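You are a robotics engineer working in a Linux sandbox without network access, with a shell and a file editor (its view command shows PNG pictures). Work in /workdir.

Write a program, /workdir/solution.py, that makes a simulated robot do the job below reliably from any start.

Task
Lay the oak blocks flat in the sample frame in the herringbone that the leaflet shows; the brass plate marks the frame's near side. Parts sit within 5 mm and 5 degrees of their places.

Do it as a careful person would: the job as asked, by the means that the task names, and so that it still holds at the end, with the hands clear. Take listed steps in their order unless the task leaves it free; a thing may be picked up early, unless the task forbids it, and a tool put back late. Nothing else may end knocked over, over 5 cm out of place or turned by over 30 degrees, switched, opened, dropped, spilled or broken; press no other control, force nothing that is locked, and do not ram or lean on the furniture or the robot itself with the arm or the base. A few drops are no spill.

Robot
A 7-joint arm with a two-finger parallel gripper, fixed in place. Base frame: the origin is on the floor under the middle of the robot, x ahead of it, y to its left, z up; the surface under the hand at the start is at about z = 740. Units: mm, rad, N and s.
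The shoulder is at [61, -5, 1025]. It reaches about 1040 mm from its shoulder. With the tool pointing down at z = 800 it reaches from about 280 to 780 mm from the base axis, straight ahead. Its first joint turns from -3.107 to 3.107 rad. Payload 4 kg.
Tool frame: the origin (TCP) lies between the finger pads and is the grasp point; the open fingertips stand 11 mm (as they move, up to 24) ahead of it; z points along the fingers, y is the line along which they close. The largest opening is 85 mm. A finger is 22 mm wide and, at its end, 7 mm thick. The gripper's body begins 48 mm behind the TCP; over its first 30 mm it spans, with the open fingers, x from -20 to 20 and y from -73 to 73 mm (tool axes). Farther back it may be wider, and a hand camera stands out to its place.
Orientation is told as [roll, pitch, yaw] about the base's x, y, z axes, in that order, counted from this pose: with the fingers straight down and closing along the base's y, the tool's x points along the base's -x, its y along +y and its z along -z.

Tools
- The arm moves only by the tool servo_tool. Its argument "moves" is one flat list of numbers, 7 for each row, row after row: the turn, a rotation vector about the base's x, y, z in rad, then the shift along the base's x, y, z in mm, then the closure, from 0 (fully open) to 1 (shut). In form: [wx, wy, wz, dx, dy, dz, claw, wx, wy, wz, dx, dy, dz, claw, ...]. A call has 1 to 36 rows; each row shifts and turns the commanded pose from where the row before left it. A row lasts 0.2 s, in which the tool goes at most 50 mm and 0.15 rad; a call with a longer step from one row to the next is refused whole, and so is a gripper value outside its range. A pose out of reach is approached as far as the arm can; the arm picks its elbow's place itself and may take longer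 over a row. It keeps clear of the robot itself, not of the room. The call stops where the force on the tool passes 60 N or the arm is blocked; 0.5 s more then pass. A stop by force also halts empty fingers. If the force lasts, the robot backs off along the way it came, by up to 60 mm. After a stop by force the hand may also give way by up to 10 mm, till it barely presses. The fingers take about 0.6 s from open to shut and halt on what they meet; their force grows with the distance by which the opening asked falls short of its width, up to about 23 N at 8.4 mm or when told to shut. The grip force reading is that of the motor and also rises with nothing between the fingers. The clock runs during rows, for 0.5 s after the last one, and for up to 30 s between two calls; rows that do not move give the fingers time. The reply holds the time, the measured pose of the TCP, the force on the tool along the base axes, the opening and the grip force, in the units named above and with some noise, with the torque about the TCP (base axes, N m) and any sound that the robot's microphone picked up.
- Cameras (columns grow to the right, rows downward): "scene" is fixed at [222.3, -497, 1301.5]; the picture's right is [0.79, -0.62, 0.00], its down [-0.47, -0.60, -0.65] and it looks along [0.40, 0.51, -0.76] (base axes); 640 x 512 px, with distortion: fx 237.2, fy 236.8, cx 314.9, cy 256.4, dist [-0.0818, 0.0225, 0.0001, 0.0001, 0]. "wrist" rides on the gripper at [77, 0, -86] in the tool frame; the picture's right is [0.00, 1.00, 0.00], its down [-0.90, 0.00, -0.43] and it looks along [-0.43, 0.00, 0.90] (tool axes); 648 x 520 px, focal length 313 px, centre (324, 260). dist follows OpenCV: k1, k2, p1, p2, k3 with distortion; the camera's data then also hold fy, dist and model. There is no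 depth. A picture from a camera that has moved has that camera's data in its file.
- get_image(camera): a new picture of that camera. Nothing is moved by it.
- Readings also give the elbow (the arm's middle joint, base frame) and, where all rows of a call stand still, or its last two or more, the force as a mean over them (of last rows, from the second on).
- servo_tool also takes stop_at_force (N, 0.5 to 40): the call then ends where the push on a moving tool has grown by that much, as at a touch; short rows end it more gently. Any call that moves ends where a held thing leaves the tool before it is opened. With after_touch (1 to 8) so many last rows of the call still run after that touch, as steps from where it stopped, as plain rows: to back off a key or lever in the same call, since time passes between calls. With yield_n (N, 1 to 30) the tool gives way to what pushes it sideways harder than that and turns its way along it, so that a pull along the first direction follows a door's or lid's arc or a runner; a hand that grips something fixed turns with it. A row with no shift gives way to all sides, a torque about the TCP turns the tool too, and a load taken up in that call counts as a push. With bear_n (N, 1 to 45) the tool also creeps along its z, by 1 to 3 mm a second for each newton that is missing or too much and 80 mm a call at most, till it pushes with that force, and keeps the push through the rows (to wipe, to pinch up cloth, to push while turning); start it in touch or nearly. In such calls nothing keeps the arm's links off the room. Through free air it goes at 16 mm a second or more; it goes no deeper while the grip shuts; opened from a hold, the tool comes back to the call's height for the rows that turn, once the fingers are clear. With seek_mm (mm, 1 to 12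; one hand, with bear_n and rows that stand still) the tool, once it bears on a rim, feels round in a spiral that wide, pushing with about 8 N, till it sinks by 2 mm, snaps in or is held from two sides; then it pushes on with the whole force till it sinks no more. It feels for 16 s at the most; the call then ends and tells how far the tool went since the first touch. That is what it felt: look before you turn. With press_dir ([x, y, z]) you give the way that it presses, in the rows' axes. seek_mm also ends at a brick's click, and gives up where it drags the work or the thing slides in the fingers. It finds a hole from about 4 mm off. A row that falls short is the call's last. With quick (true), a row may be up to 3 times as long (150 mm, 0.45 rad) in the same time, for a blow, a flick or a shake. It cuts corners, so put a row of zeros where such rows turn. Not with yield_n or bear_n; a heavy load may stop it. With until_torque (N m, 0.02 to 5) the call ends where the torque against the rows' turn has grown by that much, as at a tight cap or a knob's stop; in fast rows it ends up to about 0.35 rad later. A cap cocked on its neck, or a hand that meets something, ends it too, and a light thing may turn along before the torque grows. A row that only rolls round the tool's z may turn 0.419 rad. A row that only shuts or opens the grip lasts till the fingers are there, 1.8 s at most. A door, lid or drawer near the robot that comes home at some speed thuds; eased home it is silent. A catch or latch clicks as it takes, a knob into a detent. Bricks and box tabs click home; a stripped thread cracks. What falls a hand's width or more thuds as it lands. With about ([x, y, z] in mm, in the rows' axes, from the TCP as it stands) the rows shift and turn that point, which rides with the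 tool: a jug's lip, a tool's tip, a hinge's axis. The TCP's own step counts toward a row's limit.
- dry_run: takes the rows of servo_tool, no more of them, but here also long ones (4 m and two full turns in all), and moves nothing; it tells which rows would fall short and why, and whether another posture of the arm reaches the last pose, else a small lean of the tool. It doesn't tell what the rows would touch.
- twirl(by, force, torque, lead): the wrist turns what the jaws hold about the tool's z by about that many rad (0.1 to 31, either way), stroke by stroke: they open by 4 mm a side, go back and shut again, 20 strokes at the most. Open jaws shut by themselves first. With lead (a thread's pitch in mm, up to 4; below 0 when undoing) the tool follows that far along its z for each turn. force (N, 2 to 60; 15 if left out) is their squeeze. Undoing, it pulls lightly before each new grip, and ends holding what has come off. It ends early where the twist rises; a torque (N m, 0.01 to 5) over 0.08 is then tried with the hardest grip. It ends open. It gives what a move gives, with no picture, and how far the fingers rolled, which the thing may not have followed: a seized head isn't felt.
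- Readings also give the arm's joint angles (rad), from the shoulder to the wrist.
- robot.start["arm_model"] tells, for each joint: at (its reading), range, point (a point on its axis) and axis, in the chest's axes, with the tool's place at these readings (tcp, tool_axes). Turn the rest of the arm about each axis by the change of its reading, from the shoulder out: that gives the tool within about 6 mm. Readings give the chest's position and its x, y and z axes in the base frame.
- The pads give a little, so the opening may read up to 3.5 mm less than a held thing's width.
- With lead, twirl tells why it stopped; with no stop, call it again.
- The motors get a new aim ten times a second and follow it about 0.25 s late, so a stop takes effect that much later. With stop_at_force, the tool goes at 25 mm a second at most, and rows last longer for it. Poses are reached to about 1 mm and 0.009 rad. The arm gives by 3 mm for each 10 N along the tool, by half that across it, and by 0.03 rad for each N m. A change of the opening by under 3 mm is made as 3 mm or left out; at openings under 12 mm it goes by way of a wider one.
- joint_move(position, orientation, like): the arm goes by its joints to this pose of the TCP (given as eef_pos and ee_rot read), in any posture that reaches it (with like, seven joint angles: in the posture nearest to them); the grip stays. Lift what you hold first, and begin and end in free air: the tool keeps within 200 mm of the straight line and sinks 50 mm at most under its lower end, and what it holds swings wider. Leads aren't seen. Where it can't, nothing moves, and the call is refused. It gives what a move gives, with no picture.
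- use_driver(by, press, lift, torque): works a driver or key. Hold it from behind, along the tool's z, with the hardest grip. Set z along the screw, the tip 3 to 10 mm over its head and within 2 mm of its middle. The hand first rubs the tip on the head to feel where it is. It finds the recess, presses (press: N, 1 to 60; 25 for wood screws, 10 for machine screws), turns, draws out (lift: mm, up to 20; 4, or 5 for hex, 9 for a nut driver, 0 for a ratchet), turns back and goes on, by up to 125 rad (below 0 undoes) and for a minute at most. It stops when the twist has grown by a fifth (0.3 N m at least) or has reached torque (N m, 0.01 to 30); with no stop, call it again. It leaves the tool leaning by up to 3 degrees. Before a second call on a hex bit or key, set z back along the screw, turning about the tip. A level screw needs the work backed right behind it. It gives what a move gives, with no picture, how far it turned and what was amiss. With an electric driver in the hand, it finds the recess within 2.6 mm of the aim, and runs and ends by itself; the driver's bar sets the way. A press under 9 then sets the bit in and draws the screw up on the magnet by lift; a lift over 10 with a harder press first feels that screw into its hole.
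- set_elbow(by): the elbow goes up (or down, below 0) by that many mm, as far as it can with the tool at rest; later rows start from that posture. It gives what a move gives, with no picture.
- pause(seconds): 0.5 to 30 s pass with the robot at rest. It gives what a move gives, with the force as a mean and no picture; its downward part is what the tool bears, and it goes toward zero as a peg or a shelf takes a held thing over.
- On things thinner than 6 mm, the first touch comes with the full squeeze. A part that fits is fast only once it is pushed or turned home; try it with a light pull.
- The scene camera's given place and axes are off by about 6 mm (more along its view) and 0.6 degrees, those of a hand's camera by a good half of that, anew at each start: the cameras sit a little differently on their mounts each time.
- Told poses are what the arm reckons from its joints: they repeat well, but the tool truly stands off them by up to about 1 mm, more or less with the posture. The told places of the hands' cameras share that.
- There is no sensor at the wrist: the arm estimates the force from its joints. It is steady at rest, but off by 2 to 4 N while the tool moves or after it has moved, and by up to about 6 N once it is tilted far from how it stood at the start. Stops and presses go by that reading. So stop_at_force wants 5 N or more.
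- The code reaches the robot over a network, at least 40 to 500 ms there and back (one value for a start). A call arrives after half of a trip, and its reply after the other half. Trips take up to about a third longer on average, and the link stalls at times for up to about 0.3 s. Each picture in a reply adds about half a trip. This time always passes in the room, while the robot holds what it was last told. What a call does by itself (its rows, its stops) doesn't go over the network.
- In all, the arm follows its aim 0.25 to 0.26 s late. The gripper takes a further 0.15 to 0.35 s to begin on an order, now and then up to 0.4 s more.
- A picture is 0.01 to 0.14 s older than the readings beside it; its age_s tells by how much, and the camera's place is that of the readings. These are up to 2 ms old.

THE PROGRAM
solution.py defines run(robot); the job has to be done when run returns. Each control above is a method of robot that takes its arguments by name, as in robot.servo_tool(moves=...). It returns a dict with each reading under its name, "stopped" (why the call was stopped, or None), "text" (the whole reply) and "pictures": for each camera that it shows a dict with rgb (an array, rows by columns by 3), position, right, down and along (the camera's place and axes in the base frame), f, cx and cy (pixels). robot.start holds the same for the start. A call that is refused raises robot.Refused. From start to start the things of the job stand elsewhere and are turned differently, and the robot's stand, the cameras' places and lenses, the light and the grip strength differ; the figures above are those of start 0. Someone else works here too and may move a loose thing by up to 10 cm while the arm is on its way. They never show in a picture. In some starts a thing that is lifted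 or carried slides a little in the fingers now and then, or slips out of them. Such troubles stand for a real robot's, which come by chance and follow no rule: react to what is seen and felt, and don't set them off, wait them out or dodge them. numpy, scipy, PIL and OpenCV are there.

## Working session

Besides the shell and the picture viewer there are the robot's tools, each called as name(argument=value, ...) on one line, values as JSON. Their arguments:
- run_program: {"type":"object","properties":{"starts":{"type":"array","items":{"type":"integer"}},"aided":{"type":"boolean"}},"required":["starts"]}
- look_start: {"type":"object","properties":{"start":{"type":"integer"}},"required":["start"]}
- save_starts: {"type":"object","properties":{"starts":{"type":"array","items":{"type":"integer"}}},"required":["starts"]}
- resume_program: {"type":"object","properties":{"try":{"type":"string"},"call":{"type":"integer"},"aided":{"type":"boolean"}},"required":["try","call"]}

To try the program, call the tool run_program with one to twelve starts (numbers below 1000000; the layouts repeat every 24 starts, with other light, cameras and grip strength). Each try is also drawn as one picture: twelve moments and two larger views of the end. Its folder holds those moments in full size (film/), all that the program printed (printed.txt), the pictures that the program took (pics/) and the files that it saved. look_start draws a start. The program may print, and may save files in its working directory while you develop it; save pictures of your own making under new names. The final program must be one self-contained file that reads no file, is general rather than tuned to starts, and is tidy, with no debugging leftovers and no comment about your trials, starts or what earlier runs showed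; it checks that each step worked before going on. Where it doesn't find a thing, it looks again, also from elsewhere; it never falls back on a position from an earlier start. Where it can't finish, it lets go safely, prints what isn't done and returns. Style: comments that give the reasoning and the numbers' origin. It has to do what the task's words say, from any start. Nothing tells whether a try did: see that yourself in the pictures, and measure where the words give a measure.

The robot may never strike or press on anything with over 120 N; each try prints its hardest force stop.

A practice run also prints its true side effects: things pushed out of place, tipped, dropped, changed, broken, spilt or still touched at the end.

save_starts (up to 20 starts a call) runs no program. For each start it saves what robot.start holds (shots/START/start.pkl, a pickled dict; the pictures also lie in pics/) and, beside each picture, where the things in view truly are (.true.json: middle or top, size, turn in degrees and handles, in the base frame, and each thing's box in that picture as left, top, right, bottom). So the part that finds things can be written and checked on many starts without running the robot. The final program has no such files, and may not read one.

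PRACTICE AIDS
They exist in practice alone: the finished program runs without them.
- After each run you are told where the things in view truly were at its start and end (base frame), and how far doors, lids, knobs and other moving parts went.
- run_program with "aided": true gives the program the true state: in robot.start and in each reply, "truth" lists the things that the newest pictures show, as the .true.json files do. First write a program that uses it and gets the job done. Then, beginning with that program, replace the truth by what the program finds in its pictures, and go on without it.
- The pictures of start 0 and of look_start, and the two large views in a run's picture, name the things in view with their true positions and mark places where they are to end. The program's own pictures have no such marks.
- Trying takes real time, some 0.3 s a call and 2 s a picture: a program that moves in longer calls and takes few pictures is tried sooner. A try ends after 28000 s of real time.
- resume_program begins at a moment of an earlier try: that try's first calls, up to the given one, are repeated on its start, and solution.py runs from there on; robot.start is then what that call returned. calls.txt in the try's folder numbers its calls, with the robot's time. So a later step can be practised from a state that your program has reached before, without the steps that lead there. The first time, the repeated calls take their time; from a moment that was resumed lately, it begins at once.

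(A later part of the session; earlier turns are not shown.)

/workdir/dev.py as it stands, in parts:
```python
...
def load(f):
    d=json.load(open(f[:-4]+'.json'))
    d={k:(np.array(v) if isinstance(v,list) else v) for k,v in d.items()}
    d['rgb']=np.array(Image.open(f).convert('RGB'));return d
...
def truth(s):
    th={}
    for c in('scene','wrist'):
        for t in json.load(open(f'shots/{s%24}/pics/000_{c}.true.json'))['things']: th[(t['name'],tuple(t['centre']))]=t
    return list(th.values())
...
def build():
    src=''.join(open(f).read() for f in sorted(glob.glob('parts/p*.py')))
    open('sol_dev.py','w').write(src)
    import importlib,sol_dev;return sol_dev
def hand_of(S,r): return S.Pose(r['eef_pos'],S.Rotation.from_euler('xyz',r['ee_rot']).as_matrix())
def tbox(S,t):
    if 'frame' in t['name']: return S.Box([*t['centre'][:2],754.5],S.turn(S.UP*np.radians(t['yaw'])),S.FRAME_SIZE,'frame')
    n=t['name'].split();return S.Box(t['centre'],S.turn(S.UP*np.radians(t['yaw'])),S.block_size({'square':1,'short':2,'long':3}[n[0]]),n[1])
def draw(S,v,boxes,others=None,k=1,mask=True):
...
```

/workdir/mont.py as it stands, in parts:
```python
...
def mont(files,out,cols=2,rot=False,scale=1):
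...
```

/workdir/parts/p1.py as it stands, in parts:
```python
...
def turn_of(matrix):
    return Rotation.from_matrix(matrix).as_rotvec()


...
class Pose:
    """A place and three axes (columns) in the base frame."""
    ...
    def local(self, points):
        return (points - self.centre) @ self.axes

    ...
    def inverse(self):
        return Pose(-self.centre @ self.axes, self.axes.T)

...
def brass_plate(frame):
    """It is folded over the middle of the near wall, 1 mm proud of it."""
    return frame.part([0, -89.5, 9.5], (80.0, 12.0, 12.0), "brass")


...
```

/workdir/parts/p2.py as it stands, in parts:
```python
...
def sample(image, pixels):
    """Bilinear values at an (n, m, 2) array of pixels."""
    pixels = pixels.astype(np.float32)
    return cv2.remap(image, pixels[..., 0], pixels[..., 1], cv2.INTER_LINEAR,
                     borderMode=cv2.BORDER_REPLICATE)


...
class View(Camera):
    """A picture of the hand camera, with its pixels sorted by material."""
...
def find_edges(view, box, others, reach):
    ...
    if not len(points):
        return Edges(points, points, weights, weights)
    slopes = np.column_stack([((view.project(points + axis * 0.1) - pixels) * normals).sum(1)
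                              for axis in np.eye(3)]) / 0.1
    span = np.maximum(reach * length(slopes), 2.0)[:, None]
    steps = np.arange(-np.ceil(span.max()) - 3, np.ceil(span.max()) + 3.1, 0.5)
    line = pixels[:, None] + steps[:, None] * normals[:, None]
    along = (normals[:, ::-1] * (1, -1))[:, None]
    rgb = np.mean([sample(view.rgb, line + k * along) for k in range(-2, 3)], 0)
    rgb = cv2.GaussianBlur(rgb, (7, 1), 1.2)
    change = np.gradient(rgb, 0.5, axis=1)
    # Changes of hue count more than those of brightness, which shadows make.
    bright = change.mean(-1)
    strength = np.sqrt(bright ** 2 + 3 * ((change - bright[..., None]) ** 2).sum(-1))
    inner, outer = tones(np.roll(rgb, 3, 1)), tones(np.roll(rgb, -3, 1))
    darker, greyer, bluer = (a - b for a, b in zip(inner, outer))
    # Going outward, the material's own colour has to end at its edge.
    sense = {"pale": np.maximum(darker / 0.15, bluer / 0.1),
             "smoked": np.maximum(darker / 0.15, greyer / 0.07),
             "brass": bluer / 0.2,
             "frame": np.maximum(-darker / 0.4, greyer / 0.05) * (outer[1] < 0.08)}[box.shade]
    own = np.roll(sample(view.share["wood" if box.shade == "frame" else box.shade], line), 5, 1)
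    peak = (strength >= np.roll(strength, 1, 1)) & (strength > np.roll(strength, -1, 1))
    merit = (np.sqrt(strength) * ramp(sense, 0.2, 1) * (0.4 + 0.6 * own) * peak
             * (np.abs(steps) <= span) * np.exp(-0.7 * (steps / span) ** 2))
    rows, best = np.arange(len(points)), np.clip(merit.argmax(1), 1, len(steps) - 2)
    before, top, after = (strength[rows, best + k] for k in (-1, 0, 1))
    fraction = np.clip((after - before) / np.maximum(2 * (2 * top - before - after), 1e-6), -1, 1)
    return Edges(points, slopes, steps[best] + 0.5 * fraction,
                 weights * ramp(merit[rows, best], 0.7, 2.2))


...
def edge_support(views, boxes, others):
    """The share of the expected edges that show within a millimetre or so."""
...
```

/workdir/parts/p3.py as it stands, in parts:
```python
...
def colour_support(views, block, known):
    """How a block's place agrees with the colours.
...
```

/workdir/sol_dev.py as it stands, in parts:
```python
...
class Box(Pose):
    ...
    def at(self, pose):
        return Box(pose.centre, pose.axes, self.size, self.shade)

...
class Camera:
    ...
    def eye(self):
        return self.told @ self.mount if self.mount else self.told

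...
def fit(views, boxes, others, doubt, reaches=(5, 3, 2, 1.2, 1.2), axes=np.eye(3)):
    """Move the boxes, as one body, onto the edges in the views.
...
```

```bash
cd /workdir && cat parts/p3.py parts/p4.py
```

```text
# ----------------------------------------------------------- finding things

def evolve(score, population, spread, rng, rounds=8, keep=30, brood=600):
    """Random search: breed from the best, with steps that shrink to a tenth."""
    merit = score(population)
    for scale in np.geomspace(1, 0.1, rounds):
        best = np.argsort(-merit)[:keep]
        young = population[rng.choice(best, brood)]
        young = young + (rng.normal(size=young.shape) * spread * scale
                         * (rng.random(young.shape) < 0.7))
        population = np.vstack([population[best], young])
        merit = np.concatenate([merit[best], score(young)])
    return population[merit.argmax()], merit.max()


def spread_out(places, points):
    """The points as they lie for each (x, y, yaw) of `places`."""
    moved = points @ turn(places[:, 2:] * UP).transpose(0, 2, 1)
    return moved + (places * (1, 1, 0))[:, None]


def grid(*ticks):
    return np.stack(np.meshgrid(*ticks, indexing="ij"), -1).reshape(-1, len(ticks))


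def find_leaflet(scene, views, bench, rng):
    """The leaflet's board, which the hand must miss and whose prints are no blocks.

    It is known by its six drawings on white: roughly in the scene camera,
    which sees all of it, then more exactly in the hand camera's views.
    """
    sheet = grid(np.arange(-203, 204, 14.5), np.arange(-21, 260, 14.0))
    shade = np.where(sheet[:, 1] < 0, 0.55, 1.0)
    # Each drawing's middle, size and brightness, from the sheet's lower middle.
    for x, y, wide, high, value in (
            (-138, 189, 108, 68, 0.2), (0, 192, 110, 72, 0.55), (135, 192, 110, 72, 0.5),
            (-138, 52, 110, 72, 0.65), (0, 75, 110, 70, 0.35), (135, 63, 122, 86, 0.35)):
        shade[(np.abs(sheet - (x, y)) < (wide / 2, high / 2)).all(1)] = value
    cos, sin = np.cos(LEAFLET_SLOPE), np.sin(LEAFLET_SLOPE)
    board = Pose([0, 0, bench + 5], [[0, cos, -sin], [-1, 0, 0], [0, sin, cos]])
    points = board.world(np.column_stack([sheet, np.zeros(len(sheet))]))

    def likeness(cameras, places):
        total = np.zeros(len(places))
        for camera, grey, clear in cameras:
            index = camera.index(camera.project(spread_out(places, points)))
            seen = clear[index]
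            count = seen.sum(1, keepdims=True) + 1e-6
            a, b = (seen * (v - (v * seen).sum(1, keepdims=True) / count)
                    for v in (grey[index], shade))
            total += seen.mean(1) * (a * b).sum(1) / ((length(a) + 50) * (length(b) + 0.1))
        return total

    def prepared(camera, clear):
        return camera, cv2.GaussianBlur(camera.rgb.mean(2), (0, 0), 2), clear

    inside = np.pad(np.ones(np.subtract(scene.shape, 2), bool), 1)
    coarse = functools.partial(likeness, [prepared(scene, inside)])
    places = grid(np.arange(550, 1150, 20), np.arange(-500, 501, 20), np.arange(-0.8, 0.81, 0.16))
    merit = np.concatenate([coarse(part) for part in np.array_split(places, 20)])
    place, merit = evolve(coarse, places[np.argsort(-merit)[:30]], (12, 12, 0.08), rng, brood=200)
    if merit < 0.45:
        return None
    fine = functools.partial(likeness, [prepared(view, view.clear) for view in views])
    near = place + rng.uniform(-1, 1, (300, 3)) * (35, 35, 0.06)
    closer, merit = evolve(fine, near, (6, 6, 0.03), rng, rounds=5, keep=10, brood=100)
    x, y, yaw = closer if merit > 0.25 else place
    board = Pose([x, y, 0], turn(UP * yaw)) @ board
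    return Box(board.world([0, LEAFLET_SIZE[1] / 2, -LEAFLET_SIZE[2] / 2]), board.axes,
               LEAFLET_SIZE, "paper")


def patches(view, mask, height):
    """For each patch of the mask: its pixels laid on a level, and its area there."""
    mask = cv2.morphologyEx(mask.astype(np.uint8), cv2.MORPH_OPEN, np.ones((5, 5), np.uint8))
    count, labels = cv2.connectedComponents(mask[::2, ::2])
    for label in range(1, count):
        points = view.on_level(np.argwhere(labels == label)[:, ::-1] * 2.0, height)
        depth = view.eye.local(points)[:, 2]
        area = 4 * (depth ** 3).sum() / view.focal.prod() / (view.eye.centre[2] - height)
        yield points, area


def find_frame(views, others, bench, rng):
    """The frame: a dark rim with bench round it and brass amid its near side."""
    rim, _, first, second = edge_points(FRAME_SIZE, 14)
    upper = (first + second)[:, 2] > 0
    rim, outward = rim[upper] + UP * (bench + FRAME_SIZE[2] / 2), (first + second)[upper] - UP
    plate = grid(np.arange(-32, 33, 8), [-89.5], [bench + FRAME_SIZE[2]])
    probes = ((rim - 6 * outward, "frame", 1), (plate, "brass", 0.5),
              (rim + 8 * outward, "wood", -0.5), (rim + 25 * outward, "frame", -0.5))

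    def likeness(places):
        total = np.zeros(len(places))
        for points, material, weight in probes:
            found = seen = 0
            for view in views:
                index = view.index(view.project(spread_out(places, points)))
                found += (view.share[material][index] * view.clear[index]).sum(1)
                seen += view.clear[index].sum(1)
            total += weight * found / np.maximum(seen, 0.6 * len(points))
        return total

    yaws, places = np.arange(0, 2 * np.pi, 0.08), []
    for view in views:
        mask = (view.share["brass"] > 0.5) & view.clear & ~view.cover(others, 4)
        for points, area in patches(view, mask, bench + FRAME_SIZE[2]):
            if 300 < area < 4000:
                x, y, _ = points.mean(0)
                places.append(np.column_stack([x - 89.5 * np.sin(yaws), y + 89.5 * np.cos(yaws), yaws]))
    if not places:
        return None
    (x, y, yaw), merit = evolve(likeness, np.vstack(places), (8, 8, 0.05), rng, brood=150)
    if merit < 0.7:
        return None
    frame = Box([x, y, bench + FRAME_SIZE[2] / 2], turn(UP * yaw), FRAME_SIZE, "frame")
    fit(views, [frame, brass_plate(frame)], [], (10, 10, 0, 0, 0, 0.1), (10, 7, 5, 3))
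    return frame


def unexplained(view, shade, known):
    """The pixels of that shade which no known block or print accounts for."""
    accounted = view.cover([thing for thing in known if thing.shade != "frame"], 3)
    return (view.share[shade] > 0.5) & view.clear & ~accounted


def colour_support(views, block, known):
    """How a block's place agrees with the colours.

    Gives how much of its top is in sight, the share of its seen faces that has
    its shade, and the share of a band round it into which that shade spills.
    """
    others = [thing for thing in known if thing is not block]
    points, normals, _ = face_points(block.size, 7)
    points, normals = block.world(points), normals @ block.axes.T
    sight, filled, seen, spilt, band = 0.0, 0.0, 1e-6, 0, 1
    for view in views:
        eye, index = view.eye.centre, view.index(view.project(points))
        facing = np.maximum((unit(eye - points) * normals).sum(1), 0)
        weights = facing * view.clear[index]
        if not weights.any():
            continue
        for other in others:
            weights = weights * (other.hit(eye, points - eye) > 0.99)
        sight = max(sight, weights.sum() / facing.sum())
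        filled += weights @ view.share[block.shade][index]
        seen += weights.sum()
        grown = Box(block.centre, block.axes, np.add(block.size, (16, 16, 0)), block.shade)
        ring = view.cover([grown]) & ~view.cover([block], 2) & view.clear
        spilt += (ring & unexplained(view, block.shade, others)).sum()
        band += ring.sum()
    return sight, filled / seen, spilt / band


class Evidence:
    """What one view says for or against a block of one shade at any pose."""

    WAYS = 8    # edge directions told apart

    def __init__(self, view, shade, known):
        self.view = view
        rows, columns = view.shape
        rays = view.rays(grid(np.arange(0, rows, 2.0), np.arange(0, columns, 2.0))[:, ::-1] + 0.5)
        depth, same = np.full(len(rays), np.inf), np.zeros(len(rays), bool)
        for thing in known:
            where = np.flatnonzero(view.cover([thing], 1)[::2, ::2])
            entry = thing.hit(view.eye.centre, rays[where])
            nearer = entry < depth[where]
            depth[where[nearer]] = entry[nearer]
            same[where[nearer]] = thing.shade in (shade, "paper")
        self.depth, same = (a.reshape((rows + 1) // 2, -1).repeat(2, 0).repeat(2, 1)[:rows, :columns]
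                            for a in (depth, same))
        # The right colour speaks for a block unless a known thing explains it.
        same = cv2.dilate(same.astype(np.uint8), np.ones((5, 5), np.uint8)) > 0
        colour = 2 * view.share[shade] - 1
        self.colour = cv2.GaussianBlur(np.where(same, np.minimum(colour, 0), colour) * view.clear,
                                       (0, 0), 2)
        log = np.log(cv2.GaussianBlur(view.rgb, (0, 0), 1.0) + 20)
        across, down = (cv2.Sobel(log, cv2.CV_32F, k, 1 - k) / 8 for k in (1, 0))
        self.edges = np.zeros((self.WAYS, rows, columns), np.float32)
        explained = np.zeros(self.edges.shape, np.uint8)
        for thing in known:
            _, pixels, normals, _ = visible_edges(view, thing, known)
            for pixel, normal, way in zip(pixels, normals, self.way(normals)):
                ends = (pixel + np.outer((-5, 5), normal[::-1] * (1, -1))).round().astype(int)
                for k in (way - 1, way, (way + 1) % self.WAYS):
                    cv2.line(explained[k], ends[0].tolist(), ends[1].tolist(), 1, 5)
        for k, angle in enumerate(np.arange(self.WAYS) * np.pi / self.WAYS):
            cos, sin = np.float32(np.cos(angle)), np.float32(np.sin(angle))
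            step = np.abs(across * cos + down * sin) - np.abs(down * cos - across * sin)
            # Grain changes by up to 2 % a pixel, an edge by 6 % or more.
            edge = ramp(step.max(2), 0.02, 0.06) * view.clear * np.where(explained[k], 0.3, 1)
            self.edges[k] = cv2.GaussianBlur(edge, (0, 0), 2)

    def way(self, normals):
        angle = np.arctan2(normals[..., 1], normals[..., 0])
        return np.round(angle * self.WAYS / np.pi).astype(int) % self.WAYS

    def score(self, centres, axes, size):
        """Matching area in mm2, with 8 mm2 more for each mm of matching edge."""
        view, eye = self.view, self.view.eye
        eyes = np.einsum("ni,nij->nj", eye.centre - centres, axes)

        def look(points):
            world = centres[:, None] + points @ axes.transpose(0, 2, 1)
            pixels = view.project(world)
            index = view.index(pixels)
            return pixels, index, (world - eye.centre) @ eye.axes[:, 2] < self.depth[index] + 4

        def facing(points, normals):
            return (eyes @ normals.T - (points * normals).sum(1)) / length(eyes)[:, None]

        points, normals, areas = face_points(size, 10)
        _, index, seen = look(points)
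        total = (self.colour[index] * seen * np.maximum(facing(points, normals), 0)) @ areas
        points, ways, first, second = edge_points(size, 10)
        pixels, index, seen = look(points)
        seen &= np.maximum(facing(points, first), facing(points, second)) > 0
        way = self.way((look(points + ways)[0] - pixels)[..., ::-1] * (1, -1))
        return total + 8 * 10 * ((self.edges[(way, *index)] - 0.15) * seen).sum(1)


def search_block(evidence, kind, seeds, known, bench, rng, tumbled):
    """The likeliest pose of a block near the seed points, and its score.

    It lies flat on the bench or, if `tumbled`, any way up on whatever is there.
    """
    shade, size = kind
    hull = np.vstack([SIGNS * size / 2, edge_points(size, 8)[0], face_points(size, 14)[0]])
    origin = seeds.mean(0) - (200, 200, 0)
    ticks = np.arange(0, 400, 2.0)
    ground = height_under(origin + grid(ticks, ticks, [0]), known if tumbled else [], bench)
    # Shrunk by 2 mm, so that a pose that is nearly right still fits its hole.
    ground = cv2.erode(ground.reshape(len(ticks), -1), np.ones((3, 3), np.uint8))

    def poses(genes):
        axes = Rotation.from_euler("ZYX", genes[:, 2:]).as_matrix()
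        points = hull @ axes.transpose(0, 2, 1)
        cells = (points[..., :2] + genes[:, None, :2] - origin[:2]) / 2 + 0.5
        cells = np.clip(cells, 0, len(ticks) - 1).astype(int)
        rest = (ground[cells[..., 0], cells[..., 1]] - points[..., 2]).max(1)
        return np.column_stack([genes[:, :2], rest]), axes

    def score(genes):
        parts = (poses(part) for part in np.array_split(genes, len(genes) // 500 + 1))
        return np.concatenate([sum(e.score(*part, size) for e in evidence) for part in parts])

    # Genes: x, y, yaw, pitch, roll. Each family starts from one way of lying:
    # flat, aslant, on a long side, on an end.
    families = [(0, 0, 0, 0)]
    if tumbled:
        families += [(0, 0, 0.3, 0.1), (0, 0, 0.1, 0.5), (0, 0, 0.3, 0.5),
                     (0, np.pi / 2, 0.15, 0.2), (np.pi / 2, 0, 0.1, 0)]
    found = []
    for pitch, roll, pitch_doubt, roll_doubt in families:
        count = 2500 if tumbled else 300
        genes = rng.normal(size=(count, 5)) * (10, 10, 10, pitch_doubt, roll_doubt)
        genes[:, 3:] += pitch, roll
        genes[:, :2] += (seeds[rng.choice(len(seeds), count), :2] + seeds.mean(0)[:2]) / 2
        genes[::2, :2] += rng.normal(size=(count // 2, 2)) * size[0] / 5
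        spread = (6, 6, 0.2, pitch_doubt / 2, roll_doubt / 2)
        best, merit = evolve(score, genes, spread, rng, rounds=10 if tumbled else 6,
                             keep=count // 50, brood=count // 5)
        centres, axes = poses(best[None])
        found.append((merit, Box(centres[0], axes[0], size, shade)))
    return max(found, key=lambda pair: pair[0])


# ------------------------------------------------------------------ the arm

def tip_ahead(opening):
    """How far the fingertips stand ahead of the TCP; they swing on links."""
    return np.interp(opening, (0, 20, 39, 50, 60, 85), (24, 24, 22.6, 21, 19.1, 11))


def gripper_parts(opening):
    """Boxes round the fingers, their links and the palm, in the hand's axes."""
    tip, gap = -tip_ahead(opening), opening / 2
    spans = [((-20, 20), (-45, 45), (48, 78)), ((-38, 38), (-42, 42), (70, 150))]
    for side in (-1, 1):
        spans += [((-11, 11), (side * gap, side * (gap + 7)), (tip, tip + 14)),
                  ((-11, 11), (side * gap, side * (gap + 13)), (tip + 14, tip + 38)),
                  ((-19, 19), (side * (gap - 3), side * (gap + 32)), (tip + 38, tip + 55)),
                  ((-20, 20), (side * min(gap - 3, 15), side * 73), (tip + 50, 78))]
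    return [Box(np.mean(span, 1), np.eye(3), np.ptp(span, axis=1), "hand") for span in spans]
```

```bash
cd /workdir && cat aided.py; cat dev.py mont.py; cat t.py
```

```text
import numpy as np, pickle
from scipy.spatial.transform import Rotation as Rot
UP=np.array([0,0,1.])
def rz(a): return Rot.from_rotvec([0,0,a]).as_matrix()
def rot(v): return Rot.from_rotvec(v).as_matrix()
def rotvec(R): return Rot.from_matrix(R).as_rotvec()
def wrap(a,p=2*np.pi): return (a+p/2)%p-p/2
S=np.array([60,0,1025.])
def split(p,R):
    ax=np.cross(UP,R[:,2]);s=np.linalg.norm(ax);lean=ax*(np.arctan2(s,R[2,2])/max(s,1e-9))
    F=rot(-lean)@R;w=p+309.5*R[:,2]-S
    return lean,wrap(np.arctan2(F[1,0],F[0,0])-np.arctan2(w[1],w[0])+np.pi)
def join(p,lean,t):
    L=rot(lean);w=p+309.5*L[:,2]-S
    return L@rz(t+np.arctan2(w[1],w[0])-np.pi)
PAT=[('smoked',0,2,1,2,-1.5,1.5),('smoked',1,3,1,1,-1.3,1.5),('pale',2,3,3,1,-1,1.5),('smoked',5,1,1,3,1,1.5),
('pale',1,2,3,1,-1.3,1.2),('smoked',4,0,1,3,.7,-.5),('pale',0,1,3,1,-1.5,1),('smoked',3,0,1,2,.3,-.5),('pale',0,0,2,1,-1.7,-.5),('smoked',2,0,1,1,-.7,-.5),('pale',5,0,1,1,1.3,-.5)]
def run(robot):
    st={'p':np.array(robot.start['eef_pos']),'R':Rot.from_euler('xyz',robot.start['ee_rot']).as_matrix(),'r':robot.start,'w':85}
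    known=[dict(t) for t in robot.start['truth']]
    data=[]
    def track(r,tag):
        for nm in set(t['name'] for t in r['truth']):
            new=[t for t in r['truth'] if t['name']==nm];old=[k for k in known if k['name']==nm]
            if len(new)>len(old): known.extend(dict(t) for t in new if all(t['centre']!=k['centre'] for k in old));continue
            from scipy.optimize import linear_sum_assignment as lsa
            D=np.array([[np.linalg.norm(np.subtract(a['centre'],b['centre']))**.5 for b in old] for a in new])
            for i,j in zip(*lsa(D)):
                if D[i,j]>1.3 and old[j] is not st.get('held'): print('  MOVED',tag,r.get('time'),nm,old[j]['centre'],old[j]['yaw'],'->',new[i]['centre'],new[i]['yaw'],new[i]['tilt'],'tcp',st['r']['eef_pos'])
                old[j].update(new[i])
        h=st.get('held')
        if h is not None and 'eef_pos' in r:
            R=Rot.from_euler('xyz',r['ee_rot']).as_matrix()
            print('   ',tag,r['time'],((np.array(h['centre'])-r['eef_pos'])@R).round(1),round(wrap(h['yaw']-np.degrees(r['ee_rot'][2]),90),1),h['tilt'],r['width'],r['eef_pos'][2],(r['stopped'] or '')[:70],[l for l in r['text'].split('\n') if 'sound' in l or 'heard' in l])
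    def go(p,R=None,w=None,step=45,hold=1,tag='',**k):
        p=np.array(p,float);R=st['R'] if R is None else R;w=st['w'] if w is None else w;st['w']=w;c=1-w/85
        l0,t0=split(st['p'],st['R']);l1,t1=split(p,R);q=st['r']['joint angles'][6];t0=q+wrap(t0-q)
        n=1
        while True:
            P=[st['p']+(p-st['p'])*s for s in np.linspace(0,1,n+1)];Rs=[join(x,l0+(l1-l0)*s,t0+(t1-t0)*s) for x,s in zip(P,np.linspace(0,1,n+1))]
            rows=np.array([[*rotvec(Rs[i+1]@Rs[i].T),*(P[i+1]-P[i]),c] for i in range(n)])
            if np.linalg.norm(rows[:,:3],axis=1).max()<.14 and np.linalg.norm(rows[:,3:6],axis=1).max()<=step: break
            n+=1
        rows=np.vstack([rows]+[[0,0,0,0,0,0,c]]*hold)
        for i in range(0,len(rows),36):
            r=robot.servo_tool(moves=rows[i:i+36].ravel().tolist(),**k);st['r']=r
            if r['stopped']: break
        st['p']=p;st['R']=R
        track(r,tag)
        if r['stopped']:
            if not k: print('STOP',tag,r['text'][:400].replace('\n','|'),r['stopped'])
            st['p']=np.array(r['eef_pos']);st['R']=Rot.from_euler('xyz',r['ee_rot']).as_matrix()
        elif np.linalg.norm(p-r['eef_pos'])>3: print('SHORT',tag,p,r['text'].replace('\n','|'))
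        return r
    def look(tag,cam='wrist'):
        r=robot.get_image(camera=cam);track(r,tag)
        data.append(dict(tag=tag,pic=r['pictures'][cam],reply={k:v for k,v in st['r'].items() if k not in('pictures','truth')},truth=[dict(k) for k in known],held=dict(st['held']) if st.get('held') else None))
    def reach(p,R):
        d=np.array(p)-S;ax=np.cross(d,UP);ax/=np.linalg.norm(ax)
        for a in np.arange(0,1,.005):
            Q=rot(ax*a)@R
            if np.linalg.norm(d+309.5*Q[:,2])<722: return Q
    side=1 if st['r']['joint angles'][6]<0 else -1
    for sd,y,ln in ((side,200,.3),(side,100,.1),(side,0,0),(-side,0,0),(-side,100,.1),(-side,200,.3)):
        go([540,sd*y,1080],rz(sd*np.pi/2)@rot([0,-ln,0]),85,tag='survey');look('survey')
    fr=[k for k in known if 'frame' in k['name']][0]
    for t,z in ((side*1.9,900),(0,870),(-side*1.9,850)):
        p=np.array([*fr['centre'][:2],z]);R=join(p,np.zeros(3),t);p=p+R[:,0]*20
        go(p,reach(p,R),tag='cal');look('cal')
    used=[]
    for col,c0,r0,nx,ny,ox,oy in PAT:
        nm={1:'square',2:'short',3:'long'}[nx*ny]+' '+col+' oak block'
        cand=[k for k in known if k['name']==nm and not any(k is u for u in used)]
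        b=min(cand,key=lambda k:np.hypot(*(k['centre']-S)[:2]));used.append(b)
        print(nm,b['centre'])
        ok=False
        for _ in range(3):
            c=np.array(b['centre'])
            if np.hypot(*(c-S)[:2])>735: break
            R=min((rz(np.radians(b['yaw'])+k*np.pi) for k in (0,1)),key=lambda R:abs(abs(split(c,R)[1])-1.55) if abs(split(c,R)[1])<2.7 else 9)
            go([*c[:2],850],reach([*c[:2],850],R),62,tag='over');go([*c[:2],815],reach([*c[:2],815],R),tag='hover');look('hover')
            if list(c)==b['centre']: ok=True;break
            go([*c[:2],850])
        if not ok: print('skip');continue
        go([*c[:2],775.6],reach([*c[:2],775],R),54,step=12,tag='down')
        st['held']=b;go(st['p'],w=0,hold=0,tag='grip')
        r=go([*c[:2],850],reach([*c[:2],850],R),step=20,tag='lift');look('lift')
        F=rz(np.radians(fr['yaw']));t=fr['centre']+F@[40*(c0+nx/2)-120+ox,40*(r0+ny/2)-80+oy,0]
        R=min((F@rz((np.pi/2 if col=='smoked' else 0)+k*np.pi) for k in (0,1)),key=lambda R:abs(split(t,R)[1]))
        if r['width']>30: r=go([*t[:2],850],reach([*t[:2],850],R),step=35,tag='carry')
        if r['width']>30: r=go([*t[:2],820],reach([*t[:2],820],R),step=12,tag='lower')
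        look('slot')
        if r['width']>30:
            off=(np.array(b['centre'])-r['eef_pos'])@R
            if abs(off[0])>1.2: t=t-R[:,0]*off[0];go([*t[:2],820])
            r=go([*t[:2],792],step=2,stop_at_force=6,tag='insert');look('in')
        go(st['p'],w=45,hold=0,tag='open');st['held']=None
        go([*st['p'][:2],850],reach([*st['p'][:2],850],R),tag='up');look('laid')
        print('  =>',((np.array(b['centre'])-t)@F).round(1),round(wrap(b['yaw']-fr['yaw'],90)),b['tilt'])
    pickle.dump(data,open('data.pkl','wb'))
import json,pickle,glob,numpy as np,cv2
from PIL import Image
from mont import mont
def load(f):
    d=json.load(open(f[:-4]+'.json'))
    d={k:(np.array(v) if isinstance(v,list) else v) for k,v in d.items()}
    d['rgb']=np.array(Image.open(f).convert('RGB'));return d
def start(s): return pickle.load(open(f'shots/{s}/start.pkl','rb'))
def truth(s):
    th={}
    for c in('scene','wrist'):
        for t in json.load(open(f'shots/{s%24}/pics/000_{c}.true.json'))['things']: th[(t['name'],tuple(t['centre']))]=t
    return list(th.values())
def proj(d,P):
    q=(np.asarray(P,float)-d['position'])@np.array([d['right'],d['down'],d['along']]).T
    x=q[...,:2]/q[...,2:]
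    if 'dist' in d:
        r=(x**2).sum(-1,keepdims=True);x=x*(1+d['dist'][0]*r+d['dist'][1]*r*r)
    return x*[d['f'],d.get('fy',d['f'])]+[d['cx'],d['cy']]
def rect(d,o,ex,ey,xs,ys):
    X,Y=np.meshgrid(xs,ys);uv=proj(d,np.array(o)+X[...,None]*ex+Y[...,None]*ey).astype('f')
    return cv2.remap(d['rgb'],uv[...,0],uv[...,1],cv2.INTER_CUBIC)
import types,sys,time
np.set_printoptions(precision=2,suppress=True,linewidth=200)
def build():
    src=''.join(open(f).read() for f in sorted(glob.glob('parts/p*.py')))
    open('sol_dev.py','w').write(src)
    import importlib,sol_dev;return sol_dev
def hand_of(S,r): return S.Pose(r['eef_pos'],S.Rotation.from_euler('xyz',r['ee_rot']).as_matrix())
def tbox(S,t):
    if 'frame' in t['name']: return S.Box([*t['centre'][:2],754.5],S.turn(S.UP*np.radians(t['yaw'])),S.FRAME_SIZE,'frame')
    n=t['name'].split();return S.Box(t['centre'],S.turn(S.UP*np.radians(t['yaw'])),S.block_size({'square':1,'short':2,'long':3}[n[0]]),n[1])
def draw(S,v,boxes,others=None,k=1,mask=True):
    im=(255*(v.rgb/255).clip(0,1)**.8).astype('u1')
    if mask:
        c,_=cv2.findContours(v.clear.astype('u1'),cv2.RETR_LIST,cv2.CHAIN_APPROX_SIMPLE);cv2.drawContours(im,c,-1,(0,0,255),1)
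    im=cv2.resize(im,None,fx=k,fy=k,interpolation=cv2.INTER_CUBIC)
    for b in boxes:
        _,px,_,_=S.visible_edges(v,b,boxes if others is None else others)
        for p in px: cv2.circle(im,tuple(((p+.5)*k-.5).round().astype(int).tolist()),1,(0,255,0),-1)
    return im
import sys,numpy as np
from PIL import Image
def mont(files,out,cols=2,rot=False,scale=1):
    ims=[Image.open(f).convert('RGB') if isinstance(f,str) else Image.fromarray(f) for f in files]
    if rot: ims=[i.rotate(180) for i in ims]
    w=max(i.width for i in ims);h=max(i.height for i in ims)
    rows=-(-len(ims)//cols);M=Image.new('RGB',(w*cols,h*rows))
    for k,i in enumerate(ims): M.paste(i,(k%cols*w,k//cols*h))
    if scale!=1: M=M.resize((int(M.width*scale),int(M.height*scale)),Image.LANCZOS)
    M.save(out)
from dev import *
S=build();rng=np.random.default_rng(0)
ims=[];out={}
for s in (1,2,16,19):
    D=pickle.load(open(f'runs/007_start{s}/data.pkl','rb'));t0=time.time()
    rig=S.Rig();rig.balance([d['pic'] for d in D[:6]])
    V=[S.View(d['pic'],rig,hand_of(S,d['reply']),d['reply']['width']) for d in D[:9]]
    lf=S.find_leaflet(S.Camera(start(s)['pictures']['scene']),V[:6],740,rng);t1=time.time()
    fr=S.find_frame(V[:6],[lf] if lf else [],740,rng);t2=time.time()
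    print(s,lf and (lf.centre,np.degrees(lf.yaw)),fr.centre,np.degrees(fr.yaw))
    B=[tbox(S,t) for t in truth(s) if 'block' in t['name']];B0=[b.at(b) for b in B];T0=[v.told.centre for v in V]
    S.calibrate(rig,V,fr,B);print(' t',t1-t0,t2-t1,time.time()-t2)
    print(' mount',rig.mount.centre,S.turn_of(rig.mount.axes)*1000,fr.centre,np.degrees(fr.yaw),'blocks err',np.mean([b.centre-a.centre for a,b in zip(B0,B)],0),np.std([b.centre-a.centre for a,b in zip(B0,B)],0))
    print(np.array([v.told.centre-t for v,t in zip(V,T0)]).T)
    out[s]=(rig,V,fr,B,lf)
    if s in(2,16): ims+=[draw(S,V[i],B+[fr,S.brass_plate(fr)]+([lf] if lf else []),B) for i in (2,8)]+[(np.dstack([V[2].share[k] for k in('smoked','pale','frame')])*255).astype('u1')]
pickle.dump(out,open('cal.pkl','wb'))
mont(ims,'pics/a.png',3,scale=.85)
```

View /workdir/start0/pics/000_wrist.png

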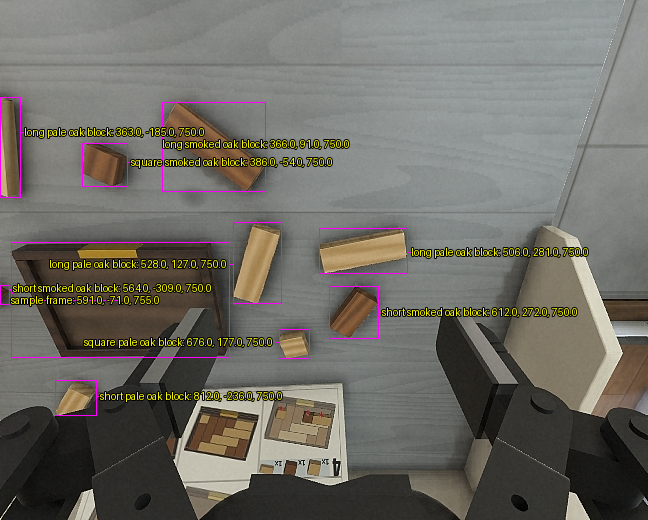

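View /workdir/start0/pics/000_scene.png

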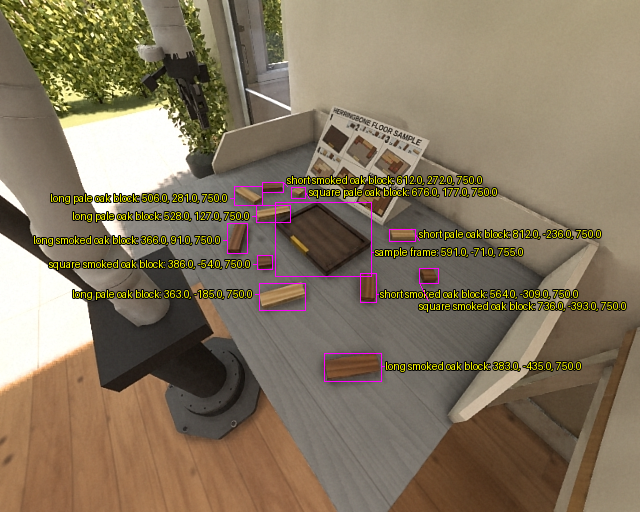

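```bash
cd /workdir && ls runs pics | head -80; python -c "
from dev import *
for s in range(24):
    T=truth(s)
    f=[t for t in T if 'frame' in t['name']][0]
    B=np.array([t['centre'] for t in T if 'block' in t['name']])
    r=np.hypot(B[:,0]-60,B[:,1])
    L=[t for t in T if 'block' not in t['name'] and 'frame' not in t['name']]
    print(s,f['centre'][:2],f['yaw'],len(B),np.sort(r).round(),[(l['name'],l.get('centre',l.get('top'))) for l in L])
"
```

```text
pics:
a.png
all_scene0.png
all_scene1.png
all_wrist0.png
all_wrist1.png
b.png

runs:
002_start1
004_start14
005_start14
006_start14
007_start1
007_start16
007_start19
007_start2
008_start14
009_start1
009_start16
009_start19
010_start14
0 [591.0, -71.0] -89.0 11 [319. 330. 355. 485. 527. 542. 591. 615. 641. 782. 788.] []
1 [469.0, -53.0] -38.0 11 [483. 485. 583. 606. 642. 644. 654. 697. 725. 730. 733.] []
2 [424.0, -9.0] 17.0 11 [426. 459. 473. 541. 547. 619. 621. 625. 665. 692. 693.] []
3 [612.0, 47.0] -89.0 11 [364. 387. 562. 587. 589. 607. 617. 689. 699. 773. 794.] []
4 [675.0, 96.0] -89.0 11 [396. 485. 507. 551. 601. 654. 691. 695. 755. 781. 785.] []
5 [649.0, 118.0] -80.0 11 [338. 350. 411. 422. 541. 604. 684. 684. 721. 726. 880.] []
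6 [622.0, 44.0] -92.0 11 [465. 502. 580. 620. 629. 645. 646. 685. 703. 787. 832.] []
7 [491.0, 12.0] 150.0 11 [472. 482. 564. 585. 618. 663. 676. 679. 684. 699. 724.] []
8 [503.0, 29.0] 179.0 11 [419. 549. 564. 598. 613. 630. 686. 690. 725. 752. 790.] []
9 [559.0, 100.0] -90.0 11 [269. 352. 356. 464. 542. 609. 621. 686. 699. 746. 787.] []
10 [506.0, 186.0] -2.0 11 [410. 419. 612. 639. 649. 675. 704. 704. 712. 765. 817.] []
11 [559.0, -50.0] -90.0 11 [316. 341. 407. 496. 577. 620. 660. 668. 693. 734. 744.] []
12 [499.0, -1.0] 2.0 11 [413. 530. 531. 561. 596. 605. 616. 626. 660. 719. 760.] []
13 [495.0, 28.0] 13.0 11 [485. 497. 555. 581. 582. 616. 668. 692. 703. 725. 750.] []
14 [496.0, 150.0] -87.0 11 [444. 501. 521. 572. 608. 619. 663. 668. 747. 802. 867.] [('leaflet', [868.0, 89.0, 873.0])]
15 [559.0, 50.0] -90.0 11 [306. 373. 463. 473. 476. 613. 646. 669. 687. 697. 734.] []
16 [565.0, 59.0] -89.0 11 [303. 342. 451. 490. 494. 558. 573. 591. 666. 676. 680.] []
17 [585.0, 43.0] -93.0 11 [336. 458. 516. 544. 587. 627. 649. 684. 766. 768. 792.] []
18 [509.0, 104.0] 1.0 11 [410. 497. 523. 525. 571. 631. 661. 665. 666. 699. 805.] []
19 [402.0, 72.0] 162.0 11 [306. 473. 521. 547. 573. 575. 577. 580. 600. 644. 702.] []
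20 [615.0, 46.0] -98.0 11 [385. 404. 498. 554. 585. 608. 638. 711. 720. 774. 822.] []
21 [466.0, -11.0] -26.0 11 [402. 451. 517. 546. 547. 608. 613. 630. 633. 680. 724.] []
22 [608.0, 58.0] -87.0 11 [315. 423. 435. 449. 480. 546. 600. 603. 614. 651. 726.] []
23 [721.0, -30.0] 90.0 11 [459. 491. 538. 545. 585. 591. 638. 672. 735. 757. 809.] []
```

```bash
cd /workdir && cat > t.py <<'EOF'
from dev import *
S=build();rng=np.random.default_rng(0)
C=pickle.load(open('cal.pkl','rb'))
ims=[]
s=2
rig,V,fr,B,lf=C[s]
D=pickle.load(open(f'runs/007_start{s}/data.pkl','rb'))
for i,d in enumerate(D):
    if d['held'] and d['reply']['width']>30:
        h=hand_of(S,d['reply']);v=S.View(d['pic'],rig,h,d['reply']['width'])
        b=tbox(S,d['held']);b=b.at(h@S.Pose([0,0,-25.6],np.eye(3)))
        S.fit([v],[b],[],(2,.5,2,.02,.05,.02),axes=h.axes)
        g=h.inverse()@b
        print(i,d['tag'],d['held']['name'][:12],g.centre,np.degrees(S.turn_of(g.axes)),h.local(np.array(d['held']['centre'])),round(S.edge_support([v],[b],[]),2),np.array(S.colour_support([v],b,[])))
        if d['tag']=='slot': ims.append(draw(S,v,[b,fr,S.brass_plate(fr)],[b]))
mont([ims[k] for k in (1,4,7,9)],'pics/a.png',2)
EOF
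python t.py
```

```text
10 lift short smoked [  1.57   0.21 -27.15] [ 0.58 -0.31  0.27] [  0.03   0.55 -27.2 ] 0.87 [0.88 0.62 0.  ]
11 slot short smoked [  0.05   0.51 -26.79] [-0.24  0.02  0.05] [  0.24  -1.18 -27.2 ] 1.0 [0.88 0.57 0.  ]
12 in short smoked [ -0.01   0.32 -26.4 ] [-0.27 -0.1  -0.28] [  0.49  -1.05 -27.4 ] 1.0 [0.88 0.57 0.01]
15 lift square smoke [  1.04   0.48 -25.98] [-0.03 -0.6  -0.66] [  0.45  -0.91 -24.8 ] 1.0 [0.78 0.49 0.  ]
16 slot square smoke [  0.61   0.21 -26.01] [ 0.16 -0.47 -0.31] [ -0.26  -0.94 -25.6 ] 1.0 [0.78 0.48 0.24]
17 in square smoke [  0.28   0.4  -24.89] [-0.03 -0.07 -0.42] [  0.38  -0.7  -25.3 ] 1.0 [0.76 0.52 0.22]
20 lift long pale oa [  1.02   0.67 -25.14] [-0.81  0.4  -0.25] [ -0.46  -0.33 -25.3 ] 1.0 [0.87 0.99 0.  ]
21 slot long pale oa [  1.08   0.85 -23.78] [-0.34  0.45 -0.12] [ -0.1    0.66 -25.3 ] 1.0 [0.86 1.   0.  ]
22 in long pale oa [  0.93   0.68 -23.61] [-0.45  0.03  0.02] [  0.29   0.21 -25.8 ] 1.0 [0.87 1.   0.  ]
25 lift long smoked  [  1.57   1.02 -25.31] [-0.88 -1.92  0.24] [ -0.69  -0.66 -25.9 ] 0.86 [0.86 0.88 0.  ]
26 slot long smoked  [ -0.06   0.8  -26.9 ] [-0.86  0.23  0.07] [ -0.03  -0.15 -28.1 ] 1.0 [0.91 0.66 0.  ]
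27 in long smoked  [ -0.15   0.3  -25.82] [-0.33 -0.4   0.  ] [  0.66  -0.63 -28.6 ] 1.0 [0.86 0.69 0.  ]
30 lift long pale oa [ -0.91   0.48 -24.36] [-0.5   0.1  -0.43] [ -0.71  -0.12 -26.  ] 0.99 [0.9 1.  0. ]
31 slot long pale oa [ -0.12   0.72 -23.6 ] [-0.1   0.49 -0.48] [ -1.85   0.45 -25.79] 1.0 [0.87 1.   0.38]
32 in long pale oa [ -0.11   0.6  -23.52] [-0.31  0.63 -0.29] [ -1.5    0.55 -25.39] 1.0 [0.87 0.99 0.35]
35 lift long smoked  [  0.04   0.07 -23.14] [ 0.16 -4.15  0.25] [ -0.61  -0.69 -25.8 ] 1.0 [0.81 0.99 0.  ]
36 slot long smoked  [ -0.79   0.09 -24.87] [-0.77  0.49 -0.39] [ -0.7   -0.69 -25.4 ] 1.0 [0.86 0.65 0.06]
37 in long smoked  [ -1.44   0.45 -24.11] [-0.39  0.73 -0.1 ] [ -1.29  -0.93 -25.7 ] 0.99 [0.91 0.63 0.06]
40 lift long pale oa [  0.65   0.52 -24.35] [-0.09  0.23  0.2 ] [  0.62  -0.54 -25.6 ] 1.0 [0.87 0.99 0.  ]
41 slot long pale oa [  0.55   0.76 -23.38] [-0.34 -0.01  0.16] [ -0.47   0.68 -25.6 ] 1.0 [0.87 1.   0.38]
42 in long pale oa [  0.85   0.76 -23.3 ] [-0.48 -0.2   0.05] [ -0.63   0.52 -25.3 ] 1.0 [0.87 0.99 0.35]
45 lift short smoked [  1.27   0.69 -26.29] [-0.25 -0.11 -0.41] [ -0.34   0.43 -26.6 ] 1.0 [0.88 0.84 0.  ]
46 slot short smoked [ -0.65   0.45 -24.49] [0.   0.71 0.16] [  0.13  -0.86 -25.7 ] 0.95 [0.88 0.64 0.24]
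47 in short smoked [ -0.52   0.36 -24.72] [-0.43  0.71 -0.53] [  0.25  -1.3  -25.8 ] 0.97 [0.88 0.58 0.24]
50 lift short pale o [  0.88   0.83 -25.82] [-0.29 -0.39  0.14] [ -0.18   0.41 -26.2 ] 1.0 [0.88 0.97 0.  ]
51 slot short pale o [  0.65   0.96 -24.27] [-0.17  0.66  0.19] [ -0.43   0.2  -25.4 ] 1.0 [0.86 0.99 0.31]
52 in short pale o [  0.75   1.01 -24.52] [-0.38  0.57  0.  ] [  0.05   0.05 -25.6 ] 0.98 [0.88 0.94 0.29]
55 lift square smoke [  1.19   0.41 -26.39] [-0.19  0.95 -0.2 ] [  0.65  -0.15 -26.1 ] 1.0 [0.76 0.68 0.  ]
56 slot square smoke [ -0.     0.28 -25.15] [ 0.08  0.58 -0.25] [  0.3   -1.52 -25.6 ] 0.83 [0.76 0.57 0.18]
57 in square smoke [ -0.05   0.42 -25.1 ] [-0.19  0.56 -0.32] [  0.66  -0.69 -25.7 ] 0.95 [0.76 0.41 0.16]
60 lift square pale  [  2.7    0.7  -26.24] [-0.26 -1.63 -0.6 ] [  0.92   0.15 -25.2 ] 0.99 [0.8 1.  0. ]
61 slot square pale  [  0.37   0.78 -23.73] [-0.28  0.05 -0.72] [ -0.83   0.23 -25.5 ] 0.98 [0.76 1.   0.  ]
62 in square pale  [  1.35   0.62 -24.95] [-0.34 -0.53 -0.58] [  0.72   0.46 -25.9 ] 1.0 [0.78 0.96 0.  ]
```

View /workdir/pics/a.png

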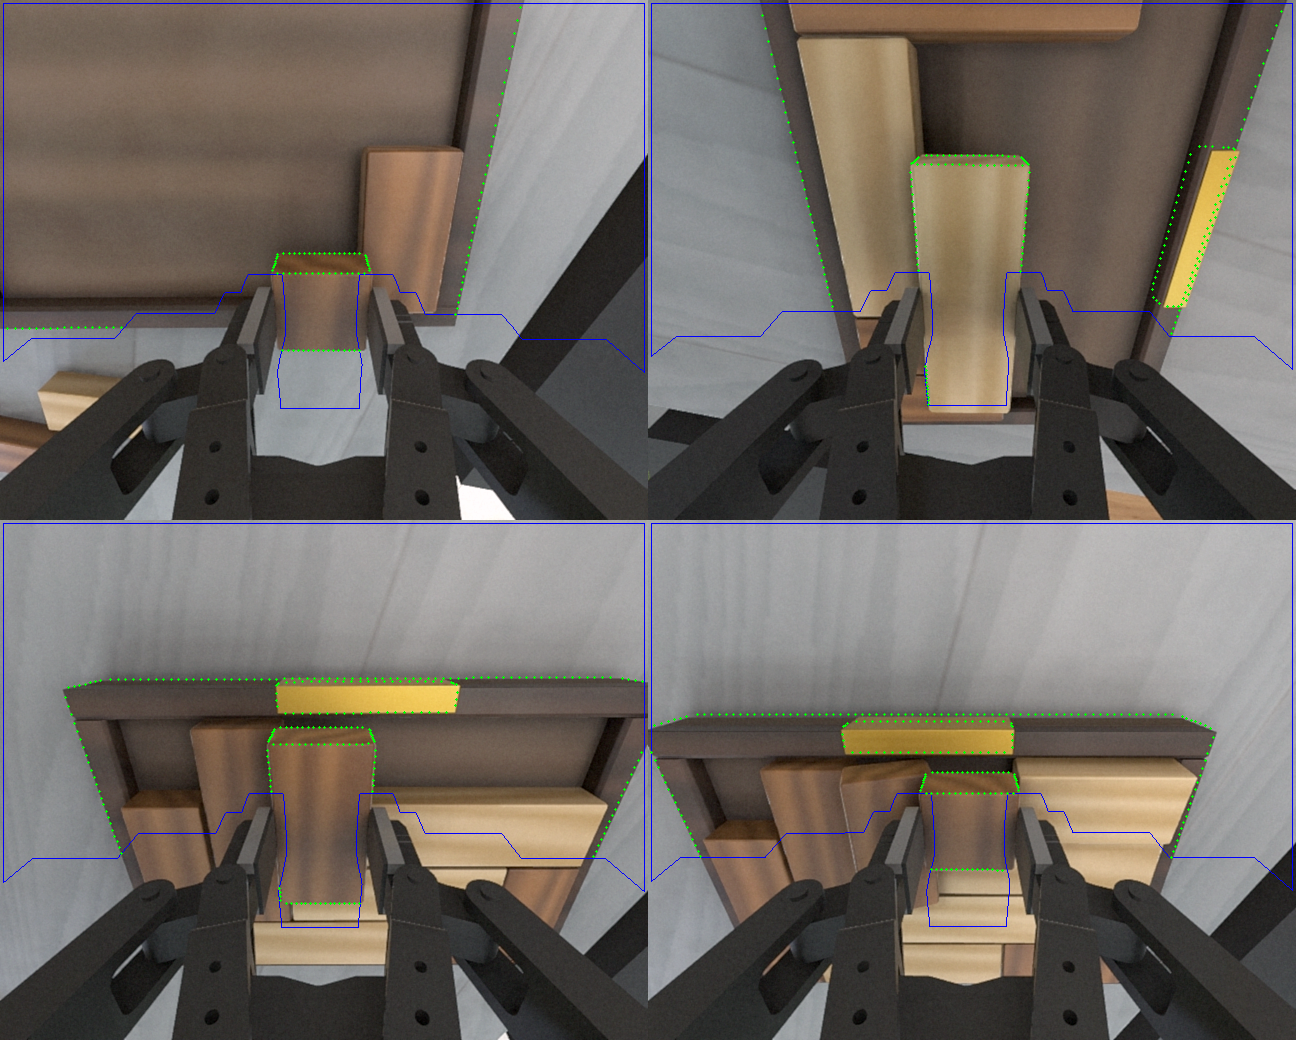

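```bash
cd /workdir && cat > t.py <<'EOF'
from dev import *
S=build();rng=np.random.default_rng(0)
C=pickle.load(open('cal.pkl','rb'))
import inspect
src=inspect.getsource(S.find_edges)
for gam in (1,1.6,2.2,3):
  s2=src.replace("rgb = np.mean([sample(view.rgb, line + k * along) for k in range(-2, 3)], 0)","rgb = np.mean([sample(view.rgb, line + k * along) for k in range(-2, 3)], 0)\n    lin=np.mean([sample(view.lin, line + k * along) for k in range(-2, 3)], 0);lin=cv2.GaussianBlur(lin,(7,1),1.2);ch=np.gradient(lin,.5,axis=1);br=ch.mean(-1);st2=np.sqrt(br**2+3*((ch-br[...,None])**2).sum(-1))")
  s2=s2.replace("peak = (strength >= np.roll(strength, 1, 1)) & (strength > np.roll(strength, -1, 1))","peak = (st2 >= np.roll(st2, 1, 1)) & (st2 > np.roll(st2, -1, 1))").replace("(strength[rows, best + k]","(st2[rows, best + k]")
  exec(s2,S.__dict__)
  for s in (1,2,16,19):
    rig,V,fr,B,lf=C[s]
    D=pickle.load(open(f'runs/007_start{s}/data.pkl','rb'));G={}
    for i,d in enumerate(D):
      if d['held'] and d['reply']['width']>30 and d['tag']!='in':
        h=hand_of(S,d['reply']);v=S.View(d['pic'],rig,h,d['reply']['width']);v.lin=(v.rgb/128)**gam*128
        b=tbox(S,d['held']);b=b.at(h@S.Pose([0,0,-25.6],np.eye(3)))
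        S.fit([v],[b],[],(2,.5,2,.02,.05,.02),axes=h.axes)
        g=h.inverse()@b;G[i]=np.r_[g.centre,np.degrees(S.turn_of(g.axes))]
    dd=np.array([G[i+1]-G[i] for i in G if i+1 in G])
    print(gam,s,np.median(dd,0),np.median(abs(dd-np.median(dd,0)),0),np.median(list(G.values()),0))
# brass zoom
rig,V,fr,B,lf=C[2]
D=pickle.load(open(f'runs/007_start2/data.pkl','rb'))
ims=[]
for i,box in ((46,(260,140,480,220)),(56,(180,180,400,260)),(31,(450,130,640,330))):
    x0,y0,x1,y1=box
    ims.append(cv2.resize(D[i]['pic']['rgb'][y0:y1,x0:x1],None,fx=3,fy=3,interpolation=cv2.INTER_CUBIC))
mont([np.vstack(ims[:2]),ims[2]],'pics/a.png',2)
EOF
python t.py
```

```text
1 1 [-0.37 -0.11  0.51 -0.17  0.31 -0.15] [0.16 0.18 0.26 0.16 0.18 0.15] [  0.28   0.09 -25.87   0.04  -0.01  -0.15]
1 2 [-0.83  0.08  0.97  0.12  0.39 -0.05] [0.72 0.15 0.61 0.15 0.63 0.12] [  0.63   0.6  -25.14  -0.25   0.08  -0.16]
1 16 [-0.01  0.1   0.33 -0.05  0.29 -0.04] [0.49 0.54 0.22 0.11 0.3  0.11] [  0.51   0.5  -25.6   -0.17  -0.06  -0.37]
1 19 [-0.31 -0.12  0.79 -0.15  0.38 -0.05] [0.46 0.27 0.31 0.28 0.17 0.12] [ -0.55   0.41 -25.32  -0.22  -0.26  -0.09]
1.6 1 [-0.29 -0.11  0.42 -0.23  0.29 -0.08] [0.15 0.16 0.28 0.08 0.23 0.14] [  0.26   0.08 -25.82   0.03   0.07  -0.16]
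1.6 2 [-0.73  0.08  0.74  0.26  0.29  0.06] [0.72 0.17 0.51 0.07 0.41 0.12] [  0.61   0.59 -25.03  -0.28   0.05  -0.14]
1.6 16 [ 0.04  0.11  0.22  0.01  0.18 -0.04] [0.53 0.53 0.26 0.11 0.33 0.08] [  0.65   0.51 -25.44  -0.14  -0.06  -0.37]
1.6 19 [-0.16 -0.09  0.58 -0.06  0.28 -0.07] [0.61 0.26 0.34 0.19 0.16 0.13] [ -0.67   0.44 -25.08  -0.2   -0.07  -0.09]
2.2 1 [-0.26 -0.08  0.36 -0.16  0.25 -0.19] [0.12 0.11 0.32 0.1  0.34 0.15] [  0.24   0.08 -25.76   0.03   0.16  -0.17]
2.2 2 [-0.5   0.13  0.35  0.09  0.21 -0.01] [0.69 0.1  0.51 0.21 0.27 0.11] [  0.59   0.59 -24.95  -0.22   0.11  -0.1 ]
2.2 16 [ 0.08  0.15  0.1   0.06  0.05 -0.03] [0.55 0.53 0.24 0.13 0.29 0.06] [  0.74   0.5  -25.33  -0.14   0.03  -0.34]
2.2 19 [-0.03 -0.1   0.41 -0.09  0.19 -0.05] [0.65 0.24 0.4  0.19 0.24 0.12] [ -0.75   0.44 -24.86  -0.2   -0.04  -0.08]
3 1 [-0.22 -0.02  0.27 -0.19  0.29 -0.19] [0.13 0.2  0.3  0.12 0.13 0.18] [  0.22   0.08 -25.71   0.03   0.22  -0.18]
3 2 [-0.39  0.1   0.22  0.07  0.21  0.06] [0.75 0.12 0.84 0.26 0.31 0.16] [  0.55   0.59 -24.83  -0.22   0.22  -0.07]
3 16 [ 0.1   0.16 -0.01  0.02  0.02 -0.01] [0.68 0.5  0.26 0.22 0.22 0.08] [  0.67   0.49 -25.3   -0.17   0.12  -0.32]
3 19 [ 0.07 -0.11  0.23 -0.09  0.28 -0.03] [0.59 0.23 0.47 0.13 0.39 0.11] [ -0.7    0.44 -24.71  -0.19   0.28  -0.03]
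```

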